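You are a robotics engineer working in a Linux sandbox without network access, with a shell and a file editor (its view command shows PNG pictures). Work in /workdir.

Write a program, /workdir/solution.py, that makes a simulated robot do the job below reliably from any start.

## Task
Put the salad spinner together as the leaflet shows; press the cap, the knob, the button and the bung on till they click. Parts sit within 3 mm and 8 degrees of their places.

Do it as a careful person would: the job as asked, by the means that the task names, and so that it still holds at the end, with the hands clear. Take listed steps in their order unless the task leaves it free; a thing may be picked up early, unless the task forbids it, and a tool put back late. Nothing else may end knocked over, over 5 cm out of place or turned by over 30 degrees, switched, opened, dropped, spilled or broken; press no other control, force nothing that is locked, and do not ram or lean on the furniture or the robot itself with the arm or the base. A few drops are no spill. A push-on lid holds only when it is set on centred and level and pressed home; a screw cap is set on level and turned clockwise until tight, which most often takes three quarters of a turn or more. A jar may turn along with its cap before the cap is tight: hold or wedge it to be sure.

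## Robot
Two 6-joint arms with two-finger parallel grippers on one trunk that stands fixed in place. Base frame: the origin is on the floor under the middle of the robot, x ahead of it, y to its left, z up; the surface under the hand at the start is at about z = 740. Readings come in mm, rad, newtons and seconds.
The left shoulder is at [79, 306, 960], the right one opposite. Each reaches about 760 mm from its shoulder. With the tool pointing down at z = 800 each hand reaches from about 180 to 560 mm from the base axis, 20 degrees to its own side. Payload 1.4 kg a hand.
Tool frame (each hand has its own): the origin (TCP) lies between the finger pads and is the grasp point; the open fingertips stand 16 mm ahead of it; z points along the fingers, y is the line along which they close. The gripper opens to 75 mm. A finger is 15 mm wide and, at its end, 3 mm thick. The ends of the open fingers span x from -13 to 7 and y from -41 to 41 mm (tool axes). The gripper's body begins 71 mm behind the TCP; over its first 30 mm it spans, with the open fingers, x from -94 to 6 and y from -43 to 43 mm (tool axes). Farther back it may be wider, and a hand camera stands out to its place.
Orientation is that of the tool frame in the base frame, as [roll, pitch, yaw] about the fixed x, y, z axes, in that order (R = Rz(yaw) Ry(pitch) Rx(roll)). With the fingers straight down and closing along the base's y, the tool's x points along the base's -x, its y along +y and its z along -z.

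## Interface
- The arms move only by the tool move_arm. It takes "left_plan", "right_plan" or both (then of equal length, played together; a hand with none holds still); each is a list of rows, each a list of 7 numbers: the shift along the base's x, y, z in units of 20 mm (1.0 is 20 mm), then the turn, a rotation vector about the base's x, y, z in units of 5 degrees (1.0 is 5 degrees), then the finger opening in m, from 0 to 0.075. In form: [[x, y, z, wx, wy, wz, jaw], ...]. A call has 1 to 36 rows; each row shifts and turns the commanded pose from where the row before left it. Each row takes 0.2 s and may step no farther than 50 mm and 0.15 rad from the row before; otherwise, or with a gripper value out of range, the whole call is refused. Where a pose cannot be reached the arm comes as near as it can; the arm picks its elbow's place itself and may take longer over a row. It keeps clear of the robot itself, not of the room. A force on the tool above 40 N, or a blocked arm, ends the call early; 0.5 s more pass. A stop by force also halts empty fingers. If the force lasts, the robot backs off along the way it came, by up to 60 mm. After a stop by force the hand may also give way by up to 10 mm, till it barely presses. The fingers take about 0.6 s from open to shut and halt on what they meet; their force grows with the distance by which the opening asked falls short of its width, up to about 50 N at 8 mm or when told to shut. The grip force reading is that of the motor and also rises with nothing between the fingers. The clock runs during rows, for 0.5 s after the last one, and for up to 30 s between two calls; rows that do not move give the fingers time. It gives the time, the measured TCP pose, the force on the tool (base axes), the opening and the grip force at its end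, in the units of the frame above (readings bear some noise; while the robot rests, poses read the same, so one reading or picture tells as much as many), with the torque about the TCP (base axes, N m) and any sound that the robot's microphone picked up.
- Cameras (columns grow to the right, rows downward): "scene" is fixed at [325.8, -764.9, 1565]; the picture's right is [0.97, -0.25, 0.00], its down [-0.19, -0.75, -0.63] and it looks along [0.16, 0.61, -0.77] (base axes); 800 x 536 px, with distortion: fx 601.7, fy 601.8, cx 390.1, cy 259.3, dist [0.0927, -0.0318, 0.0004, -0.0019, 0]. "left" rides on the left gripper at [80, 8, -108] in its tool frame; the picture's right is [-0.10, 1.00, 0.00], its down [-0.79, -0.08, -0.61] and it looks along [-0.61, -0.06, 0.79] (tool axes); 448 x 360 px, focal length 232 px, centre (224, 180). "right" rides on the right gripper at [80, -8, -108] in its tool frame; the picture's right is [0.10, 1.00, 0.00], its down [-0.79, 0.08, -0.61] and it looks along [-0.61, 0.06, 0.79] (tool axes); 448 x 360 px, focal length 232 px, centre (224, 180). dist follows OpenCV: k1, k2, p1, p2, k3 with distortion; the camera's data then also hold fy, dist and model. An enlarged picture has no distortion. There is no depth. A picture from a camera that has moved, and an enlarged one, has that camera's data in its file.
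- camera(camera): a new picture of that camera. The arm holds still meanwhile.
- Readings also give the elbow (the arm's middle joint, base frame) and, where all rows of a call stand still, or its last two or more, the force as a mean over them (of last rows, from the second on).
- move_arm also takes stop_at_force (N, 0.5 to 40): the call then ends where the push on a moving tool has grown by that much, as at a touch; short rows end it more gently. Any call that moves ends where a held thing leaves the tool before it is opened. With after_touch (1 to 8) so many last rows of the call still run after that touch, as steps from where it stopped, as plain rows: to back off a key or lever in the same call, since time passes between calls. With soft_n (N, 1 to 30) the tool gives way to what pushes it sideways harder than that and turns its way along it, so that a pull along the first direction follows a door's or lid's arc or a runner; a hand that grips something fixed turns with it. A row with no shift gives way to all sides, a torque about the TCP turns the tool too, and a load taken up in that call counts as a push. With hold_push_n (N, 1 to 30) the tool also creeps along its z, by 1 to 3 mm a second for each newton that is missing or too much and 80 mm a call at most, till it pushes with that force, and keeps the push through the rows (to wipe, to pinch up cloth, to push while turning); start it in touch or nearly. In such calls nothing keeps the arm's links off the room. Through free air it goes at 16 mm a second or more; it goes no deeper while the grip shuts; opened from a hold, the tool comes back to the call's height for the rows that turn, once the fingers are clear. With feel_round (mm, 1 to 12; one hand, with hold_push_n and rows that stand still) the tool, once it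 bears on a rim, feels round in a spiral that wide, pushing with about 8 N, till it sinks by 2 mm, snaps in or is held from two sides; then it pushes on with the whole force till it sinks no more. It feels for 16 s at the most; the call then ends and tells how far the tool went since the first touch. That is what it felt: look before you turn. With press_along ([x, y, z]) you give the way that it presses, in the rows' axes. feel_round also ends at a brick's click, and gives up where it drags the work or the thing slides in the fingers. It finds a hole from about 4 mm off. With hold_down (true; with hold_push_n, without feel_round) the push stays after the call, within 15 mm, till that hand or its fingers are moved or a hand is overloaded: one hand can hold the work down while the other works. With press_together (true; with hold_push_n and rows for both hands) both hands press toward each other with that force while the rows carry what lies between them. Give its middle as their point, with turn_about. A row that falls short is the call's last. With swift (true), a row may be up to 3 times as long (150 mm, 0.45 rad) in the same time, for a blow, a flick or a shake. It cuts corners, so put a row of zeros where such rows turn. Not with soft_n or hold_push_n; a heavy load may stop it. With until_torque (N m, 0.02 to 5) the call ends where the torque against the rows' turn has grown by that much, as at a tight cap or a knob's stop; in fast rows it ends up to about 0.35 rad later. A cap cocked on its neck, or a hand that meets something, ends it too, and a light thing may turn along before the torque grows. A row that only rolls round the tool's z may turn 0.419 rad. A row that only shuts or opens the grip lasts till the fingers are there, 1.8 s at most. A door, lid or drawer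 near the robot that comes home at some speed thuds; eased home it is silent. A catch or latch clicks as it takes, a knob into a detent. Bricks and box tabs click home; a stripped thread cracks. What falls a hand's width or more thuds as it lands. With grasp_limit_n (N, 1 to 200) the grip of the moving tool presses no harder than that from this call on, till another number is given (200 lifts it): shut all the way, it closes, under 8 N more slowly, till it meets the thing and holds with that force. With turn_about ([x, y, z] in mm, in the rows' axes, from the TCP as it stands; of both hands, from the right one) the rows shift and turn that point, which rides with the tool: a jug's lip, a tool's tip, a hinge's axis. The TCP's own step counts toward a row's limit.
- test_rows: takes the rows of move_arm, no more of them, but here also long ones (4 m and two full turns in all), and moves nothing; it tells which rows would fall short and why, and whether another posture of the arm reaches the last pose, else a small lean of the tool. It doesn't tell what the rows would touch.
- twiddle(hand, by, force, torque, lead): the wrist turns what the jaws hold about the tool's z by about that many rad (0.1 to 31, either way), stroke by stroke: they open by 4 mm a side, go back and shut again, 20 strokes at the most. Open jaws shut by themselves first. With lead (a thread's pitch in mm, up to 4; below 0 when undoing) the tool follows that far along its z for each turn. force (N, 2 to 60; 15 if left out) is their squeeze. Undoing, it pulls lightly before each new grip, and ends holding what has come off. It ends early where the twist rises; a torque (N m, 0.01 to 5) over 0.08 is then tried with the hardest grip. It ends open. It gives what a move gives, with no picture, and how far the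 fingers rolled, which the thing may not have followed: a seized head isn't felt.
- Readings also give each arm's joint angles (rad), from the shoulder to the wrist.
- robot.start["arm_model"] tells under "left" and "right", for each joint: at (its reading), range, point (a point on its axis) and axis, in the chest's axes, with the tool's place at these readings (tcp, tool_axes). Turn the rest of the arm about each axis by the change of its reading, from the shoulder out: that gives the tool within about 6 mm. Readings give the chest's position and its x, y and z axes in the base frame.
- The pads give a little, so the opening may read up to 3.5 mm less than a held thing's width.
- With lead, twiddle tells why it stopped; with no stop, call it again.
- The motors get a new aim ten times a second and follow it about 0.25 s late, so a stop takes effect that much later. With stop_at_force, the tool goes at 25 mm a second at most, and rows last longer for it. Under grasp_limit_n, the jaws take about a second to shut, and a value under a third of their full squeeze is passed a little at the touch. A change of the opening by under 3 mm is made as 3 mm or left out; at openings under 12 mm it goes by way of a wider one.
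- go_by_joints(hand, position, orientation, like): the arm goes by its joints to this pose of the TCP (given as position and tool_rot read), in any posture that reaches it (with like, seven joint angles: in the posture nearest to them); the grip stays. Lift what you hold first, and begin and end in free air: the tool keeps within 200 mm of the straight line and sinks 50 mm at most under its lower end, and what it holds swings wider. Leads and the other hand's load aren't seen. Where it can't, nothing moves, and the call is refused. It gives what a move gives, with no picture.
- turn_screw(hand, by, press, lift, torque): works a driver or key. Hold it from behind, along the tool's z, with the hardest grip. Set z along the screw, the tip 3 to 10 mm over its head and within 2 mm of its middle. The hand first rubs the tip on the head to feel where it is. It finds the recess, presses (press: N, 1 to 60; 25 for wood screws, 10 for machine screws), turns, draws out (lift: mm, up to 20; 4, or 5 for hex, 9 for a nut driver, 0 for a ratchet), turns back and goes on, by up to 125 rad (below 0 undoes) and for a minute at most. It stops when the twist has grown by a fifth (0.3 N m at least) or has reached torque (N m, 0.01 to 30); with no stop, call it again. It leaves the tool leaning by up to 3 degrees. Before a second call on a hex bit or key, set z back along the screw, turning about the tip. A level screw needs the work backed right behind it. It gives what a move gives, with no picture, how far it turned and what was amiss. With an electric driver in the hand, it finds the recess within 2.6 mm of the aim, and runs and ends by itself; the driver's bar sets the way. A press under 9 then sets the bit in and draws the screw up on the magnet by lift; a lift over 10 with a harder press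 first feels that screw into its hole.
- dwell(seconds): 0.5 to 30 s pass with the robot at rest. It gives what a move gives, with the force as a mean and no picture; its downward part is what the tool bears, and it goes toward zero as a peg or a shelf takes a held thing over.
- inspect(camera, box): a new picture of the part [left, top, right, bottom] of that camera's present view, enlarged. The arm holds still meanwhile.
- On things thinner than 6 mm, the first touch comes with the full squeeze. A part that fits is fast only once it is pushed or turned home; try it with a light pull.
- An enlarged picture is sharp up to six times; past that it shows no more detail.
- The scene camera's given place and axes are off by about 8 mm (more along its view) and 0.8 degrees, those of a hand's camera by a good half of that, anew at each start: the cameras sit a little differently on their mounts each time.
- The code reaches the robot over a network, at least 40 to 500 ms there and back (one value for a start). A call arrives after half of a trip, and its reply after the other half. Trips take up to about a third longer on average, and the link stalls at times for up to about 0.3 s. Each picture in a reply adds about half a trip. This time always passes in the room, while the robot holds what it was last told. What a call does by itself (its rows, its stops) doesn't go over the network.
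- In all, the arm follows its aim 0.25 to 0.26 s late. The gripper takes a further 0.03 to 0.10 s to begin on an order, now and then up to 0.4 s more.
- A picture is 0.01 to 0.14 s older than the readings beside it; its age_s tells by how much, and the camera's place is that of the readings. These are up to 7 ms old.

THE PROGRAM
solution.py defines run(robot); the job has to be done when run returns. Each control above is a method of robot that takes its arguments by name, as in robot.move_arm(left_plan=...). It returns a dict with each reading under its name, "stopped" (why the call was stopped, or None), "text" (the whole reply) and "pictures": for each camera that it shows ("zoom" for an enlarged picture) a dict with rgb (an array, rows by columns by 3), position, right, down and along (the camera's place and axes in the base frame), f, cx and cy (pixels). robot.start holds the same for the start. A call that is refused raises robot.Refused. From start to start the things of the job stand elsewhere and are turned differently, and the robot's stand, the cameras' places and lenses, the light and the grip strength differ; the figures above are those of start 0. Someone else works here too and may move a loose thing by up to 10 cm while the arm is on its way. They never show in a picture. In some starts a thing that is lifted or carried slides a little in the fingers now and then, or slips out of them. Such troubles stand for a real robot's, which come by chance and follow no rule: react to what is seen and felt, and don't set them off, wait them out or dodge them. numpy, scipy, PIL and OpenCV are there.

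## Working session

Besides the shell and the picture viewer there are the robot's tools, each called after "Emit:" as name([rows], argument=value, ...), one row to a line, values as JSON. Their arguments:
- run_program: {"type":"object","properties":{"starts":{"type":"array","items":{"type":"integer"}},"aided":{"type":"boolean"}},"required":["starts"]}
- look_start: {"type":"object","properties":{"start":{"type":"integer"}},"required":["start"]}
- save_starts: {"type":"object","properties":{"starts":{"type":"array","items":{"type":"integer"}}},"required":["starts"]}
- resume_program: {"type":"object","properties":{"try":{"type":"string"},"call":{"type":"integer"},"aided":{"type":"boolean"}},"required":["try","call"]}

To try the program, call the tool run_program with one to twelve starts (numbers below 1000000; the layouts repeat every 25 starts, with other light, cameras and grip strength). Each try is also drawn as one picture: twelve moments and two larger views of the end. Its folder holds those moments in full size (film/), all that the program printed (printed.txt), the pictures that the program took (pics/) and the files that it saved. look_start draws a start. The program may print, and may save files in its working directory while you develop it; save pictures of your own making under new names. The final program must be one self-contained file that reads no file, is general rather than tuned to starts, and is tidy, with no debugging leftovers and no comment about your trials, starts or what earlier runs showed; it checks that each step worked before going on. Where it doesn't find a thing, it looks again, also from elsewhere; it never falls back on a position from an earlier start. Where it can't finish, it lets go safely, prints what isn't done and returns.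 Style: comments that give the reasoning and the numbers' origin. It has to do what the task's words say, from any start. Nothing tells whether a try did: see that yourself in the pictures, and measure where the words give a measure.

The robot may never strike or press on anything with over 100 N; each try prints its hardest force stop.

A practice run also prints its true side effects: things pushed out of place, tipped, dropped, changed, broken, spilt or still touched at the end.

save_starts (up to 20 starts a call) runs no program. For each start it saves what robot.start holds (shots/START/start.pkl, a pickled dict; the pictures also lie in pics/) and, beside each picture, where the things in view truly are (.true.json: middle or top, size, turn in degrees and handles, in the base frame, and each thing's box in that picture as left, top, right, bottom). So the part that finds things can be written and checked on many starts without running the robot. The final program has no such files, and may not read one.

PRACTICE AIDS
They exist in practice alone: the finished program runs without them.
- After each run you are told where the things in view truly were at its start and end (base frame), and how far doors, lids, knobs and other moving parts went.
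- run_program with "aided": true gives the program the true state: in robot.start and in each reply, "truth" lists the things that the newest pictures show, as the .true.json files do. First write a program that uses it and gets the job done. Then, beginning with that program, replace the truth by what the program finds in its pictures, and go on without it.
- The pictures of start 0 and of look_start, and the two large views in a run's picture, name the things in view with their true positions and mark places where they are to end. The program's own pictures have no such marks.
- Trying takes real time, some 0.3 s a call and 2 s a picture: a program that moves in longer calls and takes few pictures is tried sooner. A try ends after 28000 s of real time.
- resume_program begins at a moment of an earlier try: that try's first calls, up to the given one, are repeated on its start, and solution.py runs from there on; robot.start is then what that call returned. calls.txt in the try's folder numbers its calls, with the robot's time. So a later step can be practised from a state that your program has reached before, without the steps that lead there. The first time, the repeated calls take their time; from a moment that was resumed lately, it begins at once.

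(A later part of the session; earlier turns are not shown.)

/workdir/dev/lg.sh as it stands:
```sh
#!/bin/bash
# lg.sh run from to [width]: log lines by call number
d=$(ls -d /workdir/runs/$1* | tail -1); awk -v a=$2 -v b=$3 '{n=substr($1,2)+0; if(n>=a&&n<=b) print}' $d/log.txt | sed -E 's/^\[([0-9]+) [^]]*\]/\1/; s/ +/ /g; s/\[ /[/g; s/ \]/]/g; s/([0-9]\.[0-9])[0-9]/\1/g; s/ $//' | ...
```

```bash
cd /workdir; ls runs | tail -8; dev/lg.sh 037_start166 793 1060 170 | head -150
```

```text
035_start169
036_start154
036_start158
036_start161
036_start166
036_start167
036_start173
037_start166
793 spent {} cpu 1 rss 92
793 FOUND bowl[398. 58. 793.]t0 basket[399. 58. 794.]t0 plate[398. 59. 864.]t0 lid[399. 59. 848.]t0 sun[398. 59. 855.]t0 planet[424. 60. 855.]t0 planet[385. 81. 855.]t0 p
795 clue right planet [442. -12. 757.5] -> planet 1.6 2.3 [449.9 -21.5 759.8] tilt 90
795 fit right px2.8 planet m0.9 n47 s0.0 ok d [0.0 0.0 -0.0] [-0.1 -0.4 -0.2]
797 move r 9 [7.8 -77.5 -68.2] -> [462. -116.7 877.9] F [3.6 1.5 0.7] w 75.0 0.1
798 fit right px0.8 bowl m0.8 n39 s4.8 ok d [2.3 0.6 1.2] [0.1 -0.0 0.0]
798 fit right px0.8 lid m0.7 n284 s3.5 ok d [-0.0 -0.5 -1.4] [0.1 0.0 -0.0]
798 fit right px0.8 plate m0.7 n31 s0.8 ok d [0.4 -0.0 -0.3] [0. 0.2 -1.1]
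801 move r 10 [69. 39.6 -2.2] -> [534.5 -78.3 878.2] F [-6. -2.9 -0.5] w 75.0 0.1
802 fit right px0.7 bowl m0.9 n48 s3.0 ok d [0.4 1.3 1.4] [0.2 -0.0 -0.0]
802 fit right px0.7 lid m0.7 n281 s2.3 ok d [0.2 -0.9 -0.7] [0.1 0.2 0.0]
802 fit right plate not visible
804 EXAMINE planet t91:4.8 t89:5.0 t89:5.0 t91:2.7 t91:2.6
806 fit right px3.4 planet m0.9 n53 s0.1 ok d [0.1 -1.1 1.8] [0.1 0.3 0.3]
806 fit scene planet not visible
806 SHOVE planet [440.0 -15.1 754.7] right [77.7 28.3 0.] [0.1 0.8 -0.5] [-0.9 -0.0 -0.4] 9.92194221564315
808 move r 14 [-106.2 52.1 -87.9] -> [425.5 -28.4 783.7] F [2.7 0.9 -1.3] w 0.0 41.8
809 fit right px1.1 bowl m0.7 n98 s1.5 LOOSEALL(m0.6 s2) d [2.2 1.8 -1.2] [0.4 -0.2 -0.1]
809 fit right px1.1 lid m0.8 n85 s4.6 ok d [-0.0 -0.9 1.1] [-0.6 0.4 -1.1]
809 fit right px1.1 plate m0.7 n25 s0.8 ok d [-0.2 -0.3 0.3] [0.1 -0.1 0.2]
811 fit right px5.3 planet m0.9 n154 s1.6 ok d [0.2 -0.0 1.0] [-0.0 -0.2 -0.3]
811 fit scene planet not visible
812 move r 4 [-0.0 -1.0 -25.8] -> [425.6 -29. 762.9] F [-2.3 -0.5 1.4] w 0.0 42.2
813 move r 4 [0.0 0.3 -8.2] -> [426.4 -27.7 754.4] F [-1.5 -0.7 1.2] w 0.0 41.8
814 move r 3 [-3.1 -3.4 -1.9] -> [423.9 -29.3 753.] F [1.6 0.8 -3.1] w 0.0 41.9
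815 move r 9 [26.6 10.1 0.1] -> [450.7 -18.5 755.8] F [-3.1 -0.9 1.1] w 0.0 42.1
816 move r 9 [25.9 8.1 -2.2] -> [478. -10.6 754.1] F [-3.3 0.6 1.6] w 0.0 42.2
817 move r 9 [22.3 11.3 2.4] -> [500.7 -0.6 754.7] F [-4.3 -1.3 1.4] w 0.0 42.2
818 move r 4 [-0.4 -0.1 6.5] -> [496.2 -2.1 755.1] F [4.5 0.9 -1.5] w 0.0 41.9
819 move r 6 [-3.9 -1.5 33.2] -> [495.5 -2.9 789.8] F [2.8 1.3 -2.7] w 0.0 42.4
820 move r 2 [0. 0. 0.] -> [496.2 -4.1 790.4] F [3. -0.9 -2.7] w 59.5 0.1
822 clue right planet [512. 52. 757.5] -> planet 1.5 1.9 [501.1 33.8 753.0] tilt 130
822 fit right px4.2 planet m0.4 n47 s1.2 BAD d [-5.9 -6.2 3.4] [6.2 1.1 5.7]
823 clue right planet [604. 78. 757.5] -> planet 0.7 1.0 [632.7 112.8 746.6] tilt 14
824 clue right planet [676. 166. 757.5] -> planet 0.6 0.9 [613.9 98. 752.7] tilt 90
825 clue right planet [756. 494. 757.5] -> planet 0.0 0.0
826 clue right planet [664. 116. 757.5] -> planet 0.5 0.8 [631.3 86.8 768.5] tilt 180
828 move r 31 [-401.1 -558.6 214.7] -> [95. -559.2 1008.3] F [0.1 -1.6 1.2] w 59.7 0.0
829 fit scene px0.7 plate m0.5 n39 s0.1 ok d [0.0 0.2 0.0] [0.1 0.0 -0.1]
829 fit scene px0.6 lid m0.7 n464 s7.8 LOOSEALL(m0.2 s0) d [-0.1 7.0 0.1] [-0.7 -0.2 5.2]
829 fit scene bowl not visible
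829 fit scene px0.6 wheel m0.8 n122 s0.3 LOOSEALL(m0.6 s1) d [-1.3 -0.6 -0.0] [0.0 -0.0 -0.4]
830 clue scene planet [500. 14. 757.5] -> planet 0.0 0.0
832 move l 26 [338.8 -525.3 -57.3] -> [416.5 40.4 947.8] F [2.8 -2.9 1.1] w 74.6 0.1
833 fit left px1.2 plate m0.7 n45 s5.1 ok d [1.4 1.7 0.2] [-0.5 0.3 -0.7]
833 fit left px1.1 lid m0.7 n586 s10.8 LOOSEALL(m0.3 s0) d [1.5 -0.4 5.3] [-2.3 -1.4 -0.2]
833 fit left bowl not visible
833 fit left px0.4 wheel m0.8 n77 s1.7 ok d [0.9 1.8 -3.8] [0.1 -0.1 -0.2]
834 clue left planet [616. 126. 757.5] -> planet 0.0 0.0
835 clue left planet [652. 100. 757.5] -> planet 0.0 0.0
837 move l 2 [-5.1 14.0 2.4] -> [412.5 54.6 949.5] F [3.6 -3.2 0.4] w 74.6 0.1
838 fit left px1.2 plate m0.7 n42 s7.5 ok d [-2.2 0.1 -1.0] [-0.4 -0.4 2.4]
838 fit left px1.1 lid m0.7 n655 s3.3 ok d [0.1 -0.9 0.4] [-0.3 -0.0 0.0]
838 fit left bowl not visible
838 fit left px0.4 wheel m0.8 n71 s0.2 ok d [0.0 -0.2 0.3] [-0.1 0. -0.0]
839 clue left planet [614. 126. 757.5] -> planet 0.0 0.0
841 move l 11 [163.1 86.8 -71.8] -> [575.3 140.4 882.7] F [-0.7 0.3 0.2] w 74.6 0.0
842 fit left wheel not visible
842 fit left px0.8 bowl m0.7 n41 s2.9 ok d [1.4 -2.5 0.7] [-0.2 -0.2 0.8]
842 fit left px0.9 lid m0.8 n234 s3.7 ok d [-1.4 0.9 0.6] [-0.1 -0.0 -0.1]
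842 fit left px0.9 plate m0.7 n15 s0.2 ok d [0.1 -0.2 -0.2] [0.0 0.0 -0.0]
843 clue left planet [494. 26. 757.5] -> planet 1.8 2.5 [498.0 25.1 753.1] tilt 90
843 fit left px3.5 planet m0.9 n52 s0.0 ok d [-0.0 -0.2 -0.1] [-0. 0.0 0.0]
845 move l 3 [7.9 -19.1 -9.9] -> [582.4 121.8 866.6] F [3.6 -0.8 0.3] w 74.6 0.1
846 fit left wheel not visible
846 fit left px0.9 bowl m0.7 n40 s3.3 ok d [0.6 -1.5 0.8] [-0.1 0.1 -0.7]
846 fit left px0.9 lid m0.8 n206 s3.4 ok d [-0.8 0.8 0.7] [-0.1 -0.1 -0.0]
846 fit left plate not visible
849 move l 23 [-136.9 -229.1 4.9] -> [445.7 -108.5 876.5] F [-1.7 1.1 0.5] w 74.6 0.0
850 fit left px1.0 bowl m0.7 n28 s1.5 LOOSEALL(m0.6 s4) d [2.5 -0.2 1.5] [0.5 0.3 -0.1]
852 EXAMINE planet t90:5.2 t90:5.2 t90:5.2 t90:3.0 t90:3.2
854 fit left px3.0 planet m0.9 n82 s1.5 ok d [1.1 0.7 1.6] [0.0 -0.3 0.6]
854 fit scene planet not visible
854 SHOVE planet [490.1 21.7 754.3] right [26.8 31.9 0.] [-0.0 0.5 -0.8] [-0.4 0.7 0.5] 2.694766885123355
856 move l 30 [-365.0 665.8 130.6] -> [82.3 555.3 1006.] F [1.1 2.8 1.5] w 74.6 0.1
858 move r 30 [393.5 566. -223.2] -> [483.8 4.9 782.4] F [4.1 2.1 -1.7] w 0.0 37.5
859 fit right bowl not visible
861 fit right planet not visible
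861 fit scene planet not visible
861 TROUBLE the planet is not where it was
862 move r 6 [-2.8 -1.1 30.6] -> [484.1 3.7 812.] F [1.2 0.2 -1.3] w 0.0 38.1
864 clue right planet [626. 116. 757.5] -> planet 0.0 0.0
866 move r 30 [-386.1 -565.1 191.4] -> [99. -559.3 1007.8] F [1.6 -2.9 1.2] w 0.0 37.6
867 fit scene px0.7 plate m0.7 n36 s0.5 LOOSEALL(m0.5 s2) d [0.5 2.0 -0.0] [0.0 0.2 -0.3]
867 fit scene px0.6 lid m0.7 n480 s0.6 ok d [-0.2 0.7 0.1] [0.0 0. 0.4]
867 fit scene bowl not visible
867 fit scene px0.6 wheel m0.8 n122 s0.0 ok d [-0.0 -0.0 -0.0] [0.0 0.0 -0.0]
868 clue scene planet [500. 14. 757.5] -> planet 0.0 0.0
870 move l 27 [440.9 -352.2 -108.4] -> [522.2 205.1 900.3] F [-2. 0.2 0.9] w 74.6 0.0
871 fit left px0.8 bowl m0.9 n47 s2.0 ok d [-0.9 -1.0 1.2] [0.0 0.3 -1.3]
871 fit left px0.8 lid m0.7 n318 s4.5 ok d [-0.7 0.7 -1.1] [-0.1 -0.4 -0.1]
871 fit left px0.9 plate m0.7 n32 s8.3 LOOSE(m0.5 s1) d [-0.3 0.2 -2.4] [-1.3 0.1 0.3]
871 fit left px0.3 wheel m0.8 n84 s2.2 ok d [-0.7 0.6 -2.3] [0.2 -0.0 0.0]
872 clue left planet [624. 140. 757.5] -> planet 0.0 0.0
874 move l 10 [-107.6 -171.1 55.1] -> [413.4 32.2 949.3] F [2.7 -2.3 0.] w 74.6 0.0
875 fit left px1.2 plate m0.7 n48 s2.7 ok d [1.0 -0.7 0.7] [0.2 0.2 -0.4]
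875 fit left px1.2 lid m0.7 n554 s7.0 ok d [1.0 0.4 1.5] [-0.0 -0.3 -0.0]
875 fit left bowl not visible
875 fit left px0.4 wheel m0.8 n89 s3.3 ok d [0.6 -0.8 2.2] [-0.2 0.0 0.1]
876 clue left planet [618. 126. 757.5] -> planet 0.0 0.0
878 move l 26 [-334.0 531.6 57.2] -> [82.3 563.4 1008.8] F [-0.1 2. 1.] w 74.6 0.0
880 move r 26 [379.9 464.4 -132.0] -> [477.2 -97.3 877.] F [0.4 0.4 1.5] w 75.0 0.1
881 fit right px0.8 bowl m0.9 n47 s2.1 ok d [1.4 -0.8 -0.8] [0.0 -0.1 -0.2]
881 fit right px0.9 lid m0.7 n266 s3.5 ok d [0. 0.2 1.4] [0.1 -0.0 0.0]
881 fit right px0.9 plate m0.6 n22 s0.2 ok d [0.2 0.0 0.0] [0.0 0.1 -0.2]
882 clue right planet [494. 20. 757.5] -> planet 1.7 2.5 [498.7 25.3 755.1] tilt 90
882 fit right px3.8 planet m0.9 n106 s0.0 ok d [-0.0 -0.0 0.0] [-0.0 0.0 0.0]
884 move r 26 [-382.7 -459.1 129.9] -> [94.1 -554.7 1003.7] F [1. -1.7 1.7] w 75.0 0.1
886 move l 31 [499.8 -443.7 -140.9] -> [581.3 120.2 871.3] F [-0.2 -0.7 1.5] w 74.6 0.1
887 fit left wheel not visible
887 fit left px0.9 bowl m0.8 n39 s0.8 ok d [-0.0 -0.3 0.4] [-0. 0.3 -0.4]
887 fit left px0.9 lid m0.8 n223 s3.0 ok d [-0.9 0.1 -0.8] [-0.1 -0.0 -0.0]
887 fit left plate not visible
890 move l 23 [-135.2 -228.0 5.8] -> [445.4 -107.7 874.6] F [-2.3 5.2 0.5] w 74.6 0.0
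891 fit left px1.0 bowl m0.6 n30 s1.6 ok d [1.2 -0.6 0.1] [0.0 0.0 -0.4]
893 EXAMINE planet t90:5.2 t90:5.2 t90:5.2 t90:3.1 t90:3.0
895 fit left px3.0 planet m0.9 n86 s3.3 ok d [-0.0 0.3 1.4] [-0.3 -0.0 0.5]
895 fit scene planet not visible
895 SHOVE planet [490.4 21.4 754.8] right [-58.9 -70.2 0.] [-0.0 0.5 -0.8] [-0.4 0.7 0.5] 2.342592941862224
897 move l 30 [-364.4 665.0 132.2] -> [80.8 556.8 1006.2] F [0.2 1.4 0.8] w 74.6 0.1
899 move r 31 [425.8 603.2 -217.6] -> [519.9 46.1 789.6] F [-2.9 0.1 1.6] w 0.0 42.3
900 fit right bowl not visible
902 fit right planet not visible
902 fit scene planet not visible
902 TROUBLE the planet is not where it was
903 move r 6 [-6.1 -2.7 31.0] -> [514.7 43.8 812.4] F [0. 0.7 -1.1] w 0.0 41.7
905 clue right planet [630. 116. 757.5] -> planet 0.0 0.0
907 move r 33 [-419.1 -606.1 191.8] -> [94. -560.7 1009.3] F [0.4 -0.4 -0.4] w 0.0 42.4
908 fit scene px0.7 plate m0.7 n37 s0.7 LOOSE(m0.6 s0) d [-0. -0.4 -0.0] [0.4 -0.4 1.8]
908 fit scene px0.6 lid m0.7 n480 s0.9 ok d [-0.6 0.1 0.0] [-0. -0.0 0.1]
908 fit scene bowl not visible
908 fit scene px0.6 wheel m0.8 n122 s0.0 ok d [-0.0 -0.0 -0.0] [0.0 0. -0.0]
909 clue scene planet [500. 14. 757.5] -> planet 0.0 0.0
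911 move l 26 [456.1 -374.9 -70.9] -> [536.7 184.5 934.2] F [4.5 0.4 0.9] w 74.6 0.1
912 fit left px0.3 wheel m0.8 n88 s0.2 ok d [0.7 -0.0 -0.5] [0.0 -0.0 0.1]
912 fit left px0.8 bowl m0.9 n26 s0.9 ok d [0.6 -0.6 0.2] [-0.0 0.0 -0.2]
912 fit left px0.9 lid m0.8 n325 s2.4 ok d [-0.6 0.8 0.0] [-0.0 -0.1 0.1]
912 fit left px0.9 plate m0.8 n34 s1.1 ok d [-0.5 0.1 -0.4] [-0.2 -0.1 -1.5]
913 clue left planet [494. 30. 757.5] -> planet 1.5 2.0 [499.5 23.9 751.9] tilt 90
913 fit left px3.3 planet m0.8 n34 s0.0 ok d [0.1 -1.4 -1.2] [0.0 -0.1 0.4]
915 move l 7 [46.4 -64.1 -66.4] -> [586.8 120.2 871.5] F [-6. 1.3 -0.5] w 74.6 0.0
916 fit left wheel not visible
916 fit left px0.9 bowl m0.8 n37 s0.7 ok d [-0.0 -0.2 0.4] [-0.0 0.2 -0.3]
916 fit left px0.9 lid m0.8 n218 s2.4 ok d [-0.9 0.1 -0.5] [0.0 -0.1 -0.0]
916 fit left plate not visible
919 move l 23 [-139.5 -229.0 2.8] -> [443.2 -109. 872.7] F [-3.6 5.4 -0.3] w 74.6 0.0
920 fit left px1.0 bowl m0.6 n31 s0.6 ok d [0.7 -0.1 0.3] [0.1 0.0 -0.2]
922 EXAMINE planet t89:5.1 t90:5.2 t90:5.2 t90:3.0 t90:3.1
924 fit left px3.0 planet m0.9 n85 s4.9 ok d [0.0 0.9 1.5] [0.4 -0.4 2.4]
924 fit scene planet not visible
```

```bash
cd /workdir; wc -l src/*; cat src/80_handling.py
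```

```text
    17 src/00_head.py
   164 src/10_geometry.py
   224 src/20_shapes.py
   220 src/30_belief.py
   217 src/40_fitting.py
   389 src/50_planning.py
   291 src/60_bench.py
   292 src/70_finding.py
   196 src/75_searching.py
   474 src/80_handling.py
   183 src/90_job.py
  2667 total

# ======================================================================================
# Taking parts and fitting them
# ======================================================================================


LID_ASKEW = 1.5 * DEG  # a level lid is measured within half of this


class Seat:
    """Where a part goes: at `offset` on the pin, shaft or socket of `guide`.

    It first meets that guide `entry` mm above its seat and is clear of all at `rise`. It may
    be let go at any of `drops` above the seat, and slides down the rest of the way. If it has
    to be threaded onto something else on its way down, `upper` is its seat on that."""

    def __init__(self, part, guide, offset, entry, rise=None, drops=(0,), clicks=False, upper=None):
        self.part, self.guide, self.offset, self.upper = part, guide, pose(offset), upper
        self.entry, self.rise, self.drops, self.clicks = entry, rise or entry + 12, drops, clicks
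        self.pressed = self.done = False

    @property
    def pose(self):
        return self.guide.pose @ self.offset

    def misfit(self):
        """How far the part is aside of the seat's axis and above the seat, and its slant."""
        M = inverse(self.pose) @ self.part.pose
        return norm(M[:2, 3]), M[2, 3], tilt_of(M)

    @property
    def taken(self):
        """Whether the part sits here, well within the 3 mm and 8 degrees that the task allows."""
        aside, height, slant = self.misfit()
        return self.part.parent is self.guide and aside < 2.4 and abs(height) < 2 and slant < 5 * DEG

    def doubt(self):
        """The standard deviation of the part's place across the axis."""
        belief = self.part.belief
        J = belief.between(self.guide, self.part)[1]
        return np.sqrt(np.linalg.eigvalsh((J @ belief.cov @ J.T)[:2, :2]).max())


def leaflet(bench):
    """The seats in the leaflet's order. The heights are those at which the parts come to rest."""
    bowl, basket, plate, lid, sun, wheel, collar, knob, cap, plunger, button, bung = map(bench.part, (
        "bowl", "basket", "plate", "lid", "sun", "wheel", "collar", "knob", "cap", "plunger", "button", "bung"))
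    planets = [part for part in bench.parts if part.kind == "planet"]
    return [
        Seat(basket, bowl, (0, 0, 12), 18, 103, (0, 4, 8)),
        Seat(plate, bowl, (0, 0, 85), 5, 30),  # the bowl shows where the basket is
        Seat(lid, bowl, (0, 0, 92.5), 7.5, 70, upper=Seat(lid, plate, (0, 0, 7.5), 58.5)),
        Seat(sun, plate, (0, 0, 18.5), 55.5, drops=(2, 15, 30)),
        *[Seat(planet, lid, (*at, 11), 16, drops=(1, 4, 8)) for planet, at in zip(planets, PLANET_PINS)],
        Seat(wheel, plate, (0, 0, 18.5), 55.5, drops=(1, 4)),
        Seat(collar, plate, (0, 0, 55.5), 18.5, drops=(2, 6)),
        Seat(cap, plate, (0, 0, 65), 9, clicks=True),
        Seat(knob, wheel, (CRANK_X, 0, 25), 16, clicks=True),
        Seat(plunger, lid, (BRAKE_X, 0, 11), 14, drops=(2, 5)),
        Seat(button, lid, (BRAKE_X, 0, 17), 8, clicks=True),
        Seat(bung, lid, (BUNG_X, 0, 13), 6, clicks=True),
    ]


def take(bench, part, carry):
    """Picks the part up with the carry's grip, looking again as the hand comes nearer."""
    arm, grip = carry.arm, carry.grip
    bench.park(bench.other(arm))
    # Opened only a little, fingertips that come too deep land on a gear or flange, not beside it.
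    goal, gaps, obstacles = part.pose @ carry.take, (LEAST_GAP, 6.5, 9), bench.obstacles()
    arm.jaw = grip.width + 2 * min(gaps[:2] if part.kind in ("planet", "bung") else gaps, key=lambda gap: (
        obstacles.crowding(goal, grip.width + 2 * gap, (0, 15)) - 0.2 * gap))
    over = max(put(part.pose, part.shape.cloud)[:, 2].max() + 30 - goal[2, 3], 25)
    over = min(np.linspace(over, 25, 4), key=lambda height: obstacles.crowding(goal, arm.jaw, [height]) - 0.05 * height)
    bench.travel(arm, arm.truly(lifted(arm, goal, over)))
    bench.take_bearings(bench.shoot(arm.camera), [part])
    if not bench.look_at([arm.camera, bench.scene], [part], part.middle, part.shape.size + 14):
        part.lose()
        raise Trouble(f"the {part.name} is not where it was")
    goal = part.pose @ carry.take
    room = bench.obstacles([part]).gaps(goal, hand_pieces(round(arm.jaw))) - LEAST_ROOM
    if not np.isfinite(strain(arm, goal)) or room.min() < -2:
        raise Trouble(f"the {part.name} lies otherwise than it seemed, and needs another grip")
    free = bench.glide(arm, raised(goal, 11))
    if free and not bench.look_at([arm.camera], [part], part.middle, part.shape.size + 8):
        part.lose()
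        raise Trouble(f"the {part.name} is not between the fingers")
    goal = part.pose @ carry.take
    if not (free and bench.glide(arm, raised(goal, 4), 6) and bench.glide(arm, goal, 4, within=1.0, tries=8)):
        bench.lift(arm, over)
        part.loosen()
        raise Trouble(f"the hand has met something on its way to the {part.name}")
    DEV.note("at grasp, off", step_to(part.pose @ carry.take, arm.pose) / spread(1, 1))  # dev
    # The fingers centre the part between them; along them it stays where it was seen.
    held = inverse(carry.take)
    centre = put(inverse(arm.pose) @ part.pose @ carry.take, PAD) - PAD
    held[[0, 2], 3] += centre[[0, 2]]
    bench.set_jaw(arm, 0)
    if abs(arm.width - grip.width + 1) > 3 or arm.width < 0.8:  # the pads give by a mm or so
        bench.set_jaw(arm, max(grip.width, arm.width) + 2 * LEAST_GAP)
        bench.lift(arm, over)
        part.loosen()
        raise Trouble(f"the fingers did not get the {part.name}")
    part.reset(held, spread((1.2, 0.4, 1.2), (1.5, 3, 1.5)), arm)
    arm.load = part
    bench.lift(arm, carry.source.rise - 3, 8)
    check_load(bench, arm)
    DEV.note("in hand", step_to(part.local, inverse(carry.take)) / spread(1, 1))  # dev
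    if (put(part.local @ carry.take, PAD) - PAD)[2] > 5:
        raise Trouble(f"the {part.name} has slid to the fingertips")


def check_load(bench, arm):
    """Measures how the part sits in the fingers; on the way it may have slid."""
    part = arm.load
    part.loosen(0.7)
    view = bench.shoot(arm.camera, part.middle, part.shape.size + 14)
    if not bench.measure(view, part):
        part.loosen(2.5)
        if not bench.measure(view, part) + len(bench.look_at([bench.scene], [part], part.middle, part.shape.size + 25)):
            raise Trouble(f"the {part.name} is not to be seen in the fingers")


def put_by(bench, arm, goal):
    """Sets the held part down on the table or a board, in this pose."""
    part = arm.load
    with contextlib.suppress(Trouble):
        bench.park(bench.other(arm))
    bench.travel(arm, arm.truly(lifted(arm, goal @ inverse(part.local), 22)))
    bench.take_bearings(bench.shoot(arm.camera), [part])
    with contextlib.suppress(Trouble):  # it has to be set down in any case
        check_load(bench, arm)
    tool = goal @ inverse(part.local)
    # If the part has slid up, the fingertips would reach the table before it does.
    tool = raised(tool, max(0, 1 - bench.obstacles(bench.parts).gaps(tool, hand_pieces(round(arm.width)))[1, :4].min()))
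    if bench.glide(arm, raised(tool, 5), 6):
        bench.glide(arm, raised(tool, -1), 3, within=1.5, tries=2)  # the joints give, so a mm too far is a soft touch
    arm.load = None
    part.attach(None)
    bench.set_jaw(arm, arm.width + 2 * LEAST_GAP + 1)
    part.doubt(spread(2, 3))
    bench.lift(arm, 30)
    if bench.look_at([arm.camera], [part], part.middle, part.shape.size + 15):
        settle(bench, part)
    else:
        part.lose()


def sweep(bench, arm, start, shift):
    """Lowers the shut fingers to the start and pushes sideways: slowly, so that nothing rolls
    off, and in three legs, so that they keep their height."""
    if bench.glide(arm, raised(start, 6)) and bench.glide(arm, start, 4, within=1.2, tries=4):
        all(bench.glide(arm, pose(share * shift) @ start, 5) for share in (1 / 3, 2 / 3, 1))
        bench.glide(arm, pose(3 * UP - 4 * unit(shift)) @ arm.pose, 5)
    bench.lift(arm, 35)
    bench.set_jaw(arm, 60)


def shove(bench, part):
    """Shoves a small part that no grip gets at to a handier place."""
    arm, start, shift = plan_shove(bench.arms, part, bench.obstacles([part]))
    bench.park(bench.other(arm))
    arm.jaw, before = 0, part.middle
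    bench.travel(arm, arm.truly(lifted(arm, start, 30)))
    bench.take_bearings(bench.shoot(arm.camera))
    if not bench.look_at([arm.camera, bench.scene], [part], part.middle, part.shape.size + 14):
        part.lose()
        raise Trouble(f"the {part.name} is not where it was")
    start = pose(part.middle - before) @ start
    part.local = pose(0.7 * shift) @ part.local
    part.lose()
    sweep(bench, arm, start, shift)


def level_lid(bench, seat):
    """A knock may leave the lid's skirt riding on the bowl's rim, which tilts it by 3 degrees.
    Pushed from its low side, it drops back."""
    lid = seat.part
    for _ in range(4):
        if tilt_of(lid.pose) > LID_ASKEW:
            review(bench)
        if tilt_of(lid.pose) < LID_ASKEW:
            return
        print("The lid is askew.")
        low, obstacles = unit(lid.pose[:3, 2] * (1, 1, 0)), bench.obstacles()
        options = []
        for arm in bench.arms:
            tools = pushing_tools(arm, lid.pose[:3, 3] + (lid.shape.radius + 14) * low)
            options += [(strain(arm, tool) + obstacles.crowding(tool, 0, (0, 15, 30)), arm, tool) for tool in tools]
        cost, arm, start = min(options, key=lambda option: option[0], default=(np.inf, None, None))
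        if not np.isfinite(cost):
            break
        touch = np.argmax([obstacles.gaps(pose(-far * low) @ start, hand_pieces(0)).min() < 1 for far in range(30)])
        bench.park(bench.other(arm))
        arm.jaw = 0
        bench.travel(arm, arm.truly(lifted(arm, start, 30)))
        bench.take_bearings(bench.shoot(arm.camera))
        sweep(bench, arm, start, -low * (touch + seat.misfit()[0] + 4))
        lid.reset(seat.offset @ about(2, yaw_of(lid.local)), spread(2, (1.5, 1.5, 3)), seat.guide)
        seat.guide.loosen(2)
        review(bench)
    if tilt_of(lid.pose) > LID_ASKEW:
        raise Trouble("the lid does not sit level on the bowl")


def centre_shaft(bench):
    """Once the lid is on, the plate's shaft stands in the middle of its hole, with 0.7 mm of play."""
    plate = bench.part("plate")
    plate.doubt(spread((1.5, 1.5, 0), 0))
    M, J = bench.belief.between(bench.part("lid"), plate)
    J = (lever(M[:3, :3] @ (17 * UP)) @ J)[:2]
    bench.belief.learn(J, np.eye(2) / 0.35 ** 2, -put(M, 17 * UP)[:2] / 0.35 ** 2)


class Fitting:
    """One go at setting the held part on its seat."""

    def __init__(self, bench, seat, carry):
        self.bench, self.seat, self.carry, self.arm, self.part = bench, seat, carry, carry.arm, seat.part
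        self.cameras, self.clicks = [self.arm.camera, bench.scene], bench.clicks

    @property
    def height(self):
        return self.seat.misfit()[1]

    @property
    def clicked(self):
        return self.bench.clicks > self.clicks

    def tool(self, height):
        """The tool's pose with the part at this height, turned about its axis as was planned."""
        return raised(self.seat.pose @ self.carry.leave @ inverse(self.carry.take) @ inverse(self.part.local), height)

    def look(self):
        """Measures the part and its guide from all cameras at hand; gives what was seen."""
        seat, lid = self.seat, self.bench.part("lid")
        things = list(dict.fromkeys(([lid] if lid.parent else []) + [seat.guide, self.part]))
        mouth = (self.part.middle + put(seat.pose, UP * seat.entry)) / 2 if self.arm.load else self.part.middle
        seen = self.bench.look_at(self.cameras, things, mouth, self.part.shape.size + 18)
        DEV.at("seen", seat)  # dev
        return seen

    def call_helper(self):
        """Brings the other hand's camera round, to look across this one's line of sight. From
        30 degrees above, both rims and walls show."""
        helper, part = self.bench.other(self.arm), self.part
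        sight, points = unit(part.middle - self.arm.camera.pose[:3, 3]), part.shape.cloud[::7] * 1.05
        points = put(part.pose, np.r_[points, points[points[:, 2] < 5] - 4 * UP])  # its foot matters most
        if helper.camera not in self.cameras and self.bench.bring_camera(helper, points, 30 * DEG, part, [sight]):
            self.cameras.append(helper.camera)

    def steer(self, height, pace=4):
        """Moves the part towards this height on its seat's axis. Gives the step asked of the
        tool, less what it went: the joints' springs hold that much more than before."""
        part, T, before = self.part.pose, self.seat.pose, self.arm.read
        turn = np.cross(part[:3, 2], T[:3, 2])
        if norm(turn) < 1.0 * DEG:  # the wrist's friction would swallow so small a turn
            turn[:] = 0
        step = lever(self.arm.pose[:3, 3] - part[:3, 3]) @ np.r_[put(T, UP * height) - part[:3, 3], turn]
        self.bench.nudge(self.arm, step, pace)
        DEV.at(f"steer {height:.1f}", self.seat)  # dev
        return step - step_to(self.arm.read, before)

    def push(self, goal, force, stride):
        """Goes down the axis in strides until the part is at the goal height, clicks or pushes
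        back with this force. Gives the stored step, whose reverse takes the push off."""
        stored = np.zeros(6)
        for _ in range(30):
            # The springs take about a mm for each newton, which tells a push even where friction hides it.
            if self.height < goal or self.arm.force[2] > force or stored[2] < -force - 5 or self.clicked:
                break
            stored += self.steer(max(self.height - stride, goal - 0.7))
        return stored

    def slide_in(self):
        """Lowers the part just past the mouth of its guide. Should it land on the rim, it bears
        with only 3 N or so, and can still be slid to the middle. Gives the stored step."""
        stored, idle = np.zeros(6), np.clip(self.arm.force[2], 0, 2.5)
        for _ in range(11):
            over = self.height - self.seat.entry
            if over < -1.5 or self.clicked:
                break
            push = max(self.arm.force[2] - idle, -stored[2] - 5)
            stored += self.steer(self.height - np.clip((3.5 - push) / 2, 1 if over > 2 and push < 6 else -1.5, 2))
        return stored

    def back_off(self, stored):
        """Takes back the stored step, as far as the springs can have held it, and rises clear."""
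        self.bench.nudge(self.arm, UP * 4 - np.clip(stored[:3], (-4, -4, -14), (4, 4, 0)))

    def ease(self):
        """Takes the push off."""
        for _ in range(4):
            if self.arm.force[2] > 3.5:
                self.bench.nudge(self.arm, UP * np.clip(self.arm.force[2] / 2.5, 1.5, 6))

    def jostled(self):
        """Looks again after a touch, which may have moved the part in the fingers, or the work."""
        self.part.loosen(0.5)
        self.seat.guide.loosen(0.4)
        self.look()

    def let_go_height(self):
        """The least height at which the hand is clear of the work, as the part now sits in it."""
        obstacles, width = self.bench.obstacles([self.part]), self.carry.grip.width
        for height in np.arange(self.seat.drops[0], self.seat.drops[-1] + 2.5):
            tool, least = self.tool(height), 0.5 if height < self.seat.drops[-1] else -0.5
            if np.isfinite(strain(self.arm, tool)) and all(
                    obstacles.gaps(tool, hand_pieces(round(opening))).min() > least
                    for opening in (width, width + 2 * LEAST_GAP - 1)):
                return max(height, self.carry.drop)
        raise Trouble(f"the {self.part.name} has to be gripped anew")

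    def approach(self):
        """Brings the part over its seat, stopping above all else to see that nothing has moved."""
        bench, seat, arm, part = self.bench, self.seat, self.arm, self.part
        top = bench.obstacles([part]).points[:, 2].max()
        high = max(seat.rise, top + 10 - seat.pose[2, 3])
        bench.travel(arm, arm.truly(lifted(arm, self.tool(0), high)))
        if not check_work(bench, self.cameras):
            self.call_helper()  # a large part hides the bowl from above
            if not check_work(bench, self.cameras[2:]):
                raise Trouble("the bowl is not to be seen")
        if seat.guide.kind == "plate":
            centre_shaft(bench)
        check_load(bench, arm)
        follow_crank(bench, self.cameras)
        self.let_go_height()
        if norm(step_to(self.tool(high), arm.pose)[:2]) > 20:
            bench.travel(arm, arm.truly(lifted(arm, self.tool(0), high)))
        self.steer(self.height)
        self.look()

    def enter(self):
        """Feeds the part onto its guide."""
        seat, bench = self.seat, self.bench
        inside = max(seat.entry - 5, 1.5)
        for attempt in range(5):
            stored = self.push(seat.entry + 5, 7, 20 if self.part.shape.large else 12)
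            if self.height > seat.entry + 7:  # it has met something on the way down
                self.back_off(stored)
                self.jostled()
                self.steer(self.height)
                continue
            self.look()
            if attempt or seat.doubt() > 0.4:
                self.call_helper()
                self.look()
            self.steer(seat.entry + 2.5)
            if len(self.look() & {self.part, seat.guide}) < 2 and seat.doubt() > 1.2:
                raise Trouble(f"the {self.part.name} or its place is not to be seen")
            for _ in range(3):
                if seat.misfit()[0] > 0.8:
                    self.steer(seat.entry + 2)
            stored = self.slide_in()
            stored += self.push(inside, 7, 2)
            if (self.height > inside or seat.misfit()[0] > 1.5) and not self.clicked:
                self.jostled()
                if seat.clicks and seat.misfit()[0] < 0.7:  # a tight fit resists from the first
                    stored += self.push(inside, 14, 2)
                    if not self.clicked:
                        self.jostled()
                if self.height > seat.entry - 2 and attempt % 2 and not self.clicked:
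                    self.ease()
                    bench.drive(self.arm, [self.arm.read], hold_push_n=5, feel_round=3, press_along=[0, 0, -1])
                    stored[:] = 0
                    self.jostled()
            if self.clicked or self.height < seat.entry - 2.5 and seat.misfit()[0] < 2:
                return
            DEV.note("ENTRY FAILED")  # dev
            self.back_off(stored)
        raise Trouble(f"the {self.part.name} does not go onto its place")

    def lower(self):
        """Takes the part down its guide, to where it is to be let go."""
        goal = self.let_go_height() + 1
        for attempt in range(3):
            if attempt:  # it has caught on something
                DEV.note("CAUGHT")  # dev
                self.steer(min(self.height + 6, self.seat.entry + 2))
                self.steer(self.height)
            self.push(goal, 7, 7)
            if self.height < goal and self.arm.force[2] < 4.5:
                return
            self.ease()
            self.jostled()
            if self.height < goal + 1:
                return
        if self.height > self.seat.entry - 5:
            raise Trouble(f"the {self.part.name} does not go down to its place")

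    def press_home(self):
        """The clicks come at about 10 N; 25 N leaves room under the 40 N at which the arm backs off."""
        for _ in range(2):
            self.push(-7, 25, 2.5)
            firm = self.arm.force[2] > 20
            self.ease()
            if not self.clicked:
                self.jostled()
            # A click that comes between two calls goes unheard; then the part's height has to tell.
            if self.clicked or firm and self.height < 0.8:
                self.seat.pressed = True
                return

    def press_on_top(self):
        """Presses a part that stands on its place, but has not clicked, with the shut fingertips."""
        bench, arm, part = self.bench, self.arm, self.part
        bench.lift(arm, 15)
        bench.set_jaw(arm, 0)
        corners = put(arm.pose, hand_pieces(0)[0].corners)
        tip = corners[corners[:, 2] < corners[:, 2].min() + 2].mean(0)
        goal = pose(put(part.pose, UP * part.shape.height) - tip) @ arm.pose
        bench.glide(arm, raised(goal, 8))
        bench.glide(arm, raised(goal, 1), 4, within=1.0, tries=3)
        part.attach(arm)  # it goes down with the fingers
        try:
            self.press_home()
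        finally:
            part.attach(self.seat.guide)
        bench.lift(arm, 25)
        bench.set_jaw(arm, 40)

    def check(self, drop):
        """Sees where the part has come to rest, having been let go so far above its seat."""
        seat, part = self.seat, self.part
        spin = about(2, yaw_of(inverse(seat.pose) @ part.pose))
        seat.guide.loosen(0.4)
        part.known = True
        # It sits on its seat, or has stuck on the way down, or hangs askew.
        for height, aside, up, slant in (0, 0.4, 1.5, 0.7), (drop / 2, 1.5, 3 + drop / 3, 4), (drop, 3, 4, 15):
            part.reset(raised(seat.offset, height) @ spin, spread((aside, aside, up), (slant, slant, 3)), seat.guide)
            seen = part in self.look()
            if seen and seat.taken or seat.pressed:  # what has clicked is home, even if it is hidden
                play = part.local[:3, 3] * (1, 1, 0) * part.shape.large  # the small parts have next to none
                home = pose(play) @ seat.offset @ about(2, yaw_of(part.local))
                part.reset(home, spread(0.35, (0.5, 0.5, 1)), seat.guide)
                return
            self.call_helper()
        if not seen:
            part.lose()
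        raise Trouble(f"the {part.name} has not come to rest in its place")

    def run(self):
        """Brings the part to its seat, lets go of it and checks it; raises Trouble if it is not there."""
        bench, seat, arm, carry = self.bench, self.seat, self.arm, self.carry
        try:
            self.approach()
            for stage in filter(None, (seat.upper, seat)):
                self.seat = stage
                self.enter()
            checkpoint(bench, "on_" + self.part.kind)  # dev
            if seat.clicks:
                self.press_home()
            else:
                self.lower()
        except Trouble:
            self.seat = seat
            if not self.clicked:  # a pull on a part that has clicked would lift the lid
                if arm.load and self.height < seat.rise and seat.misfit()[0] < 15:
                    self.steer(seat.rise)
                if arm.load or seat.misfit()[0] > 6:
                    raise
        seat.pressed |= seat.clicks and self.clicked
        # It has been let go on its guide, or has slipped out right over it.
        drop, arm.load = max(self.height, 0), None
        self.part.attach(seat.guide)
        bench.set_jaw(arm, carry.grip.width + 2 * LEAST_GAP - 1)
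        with contextlib.suppress(Trouble):
            bench.lift(arm, max(seat.rise - drop + 5, 15))
        if seat.clicks and not seat.pressed and self.part in self.look() and seat.misfit()[0] < 2.5:
            with contextlib.suppress(Trouble):
                self.press_on_top()
        self.check(drop)
        seat.done = seat.pressed or not seat.clicks
```

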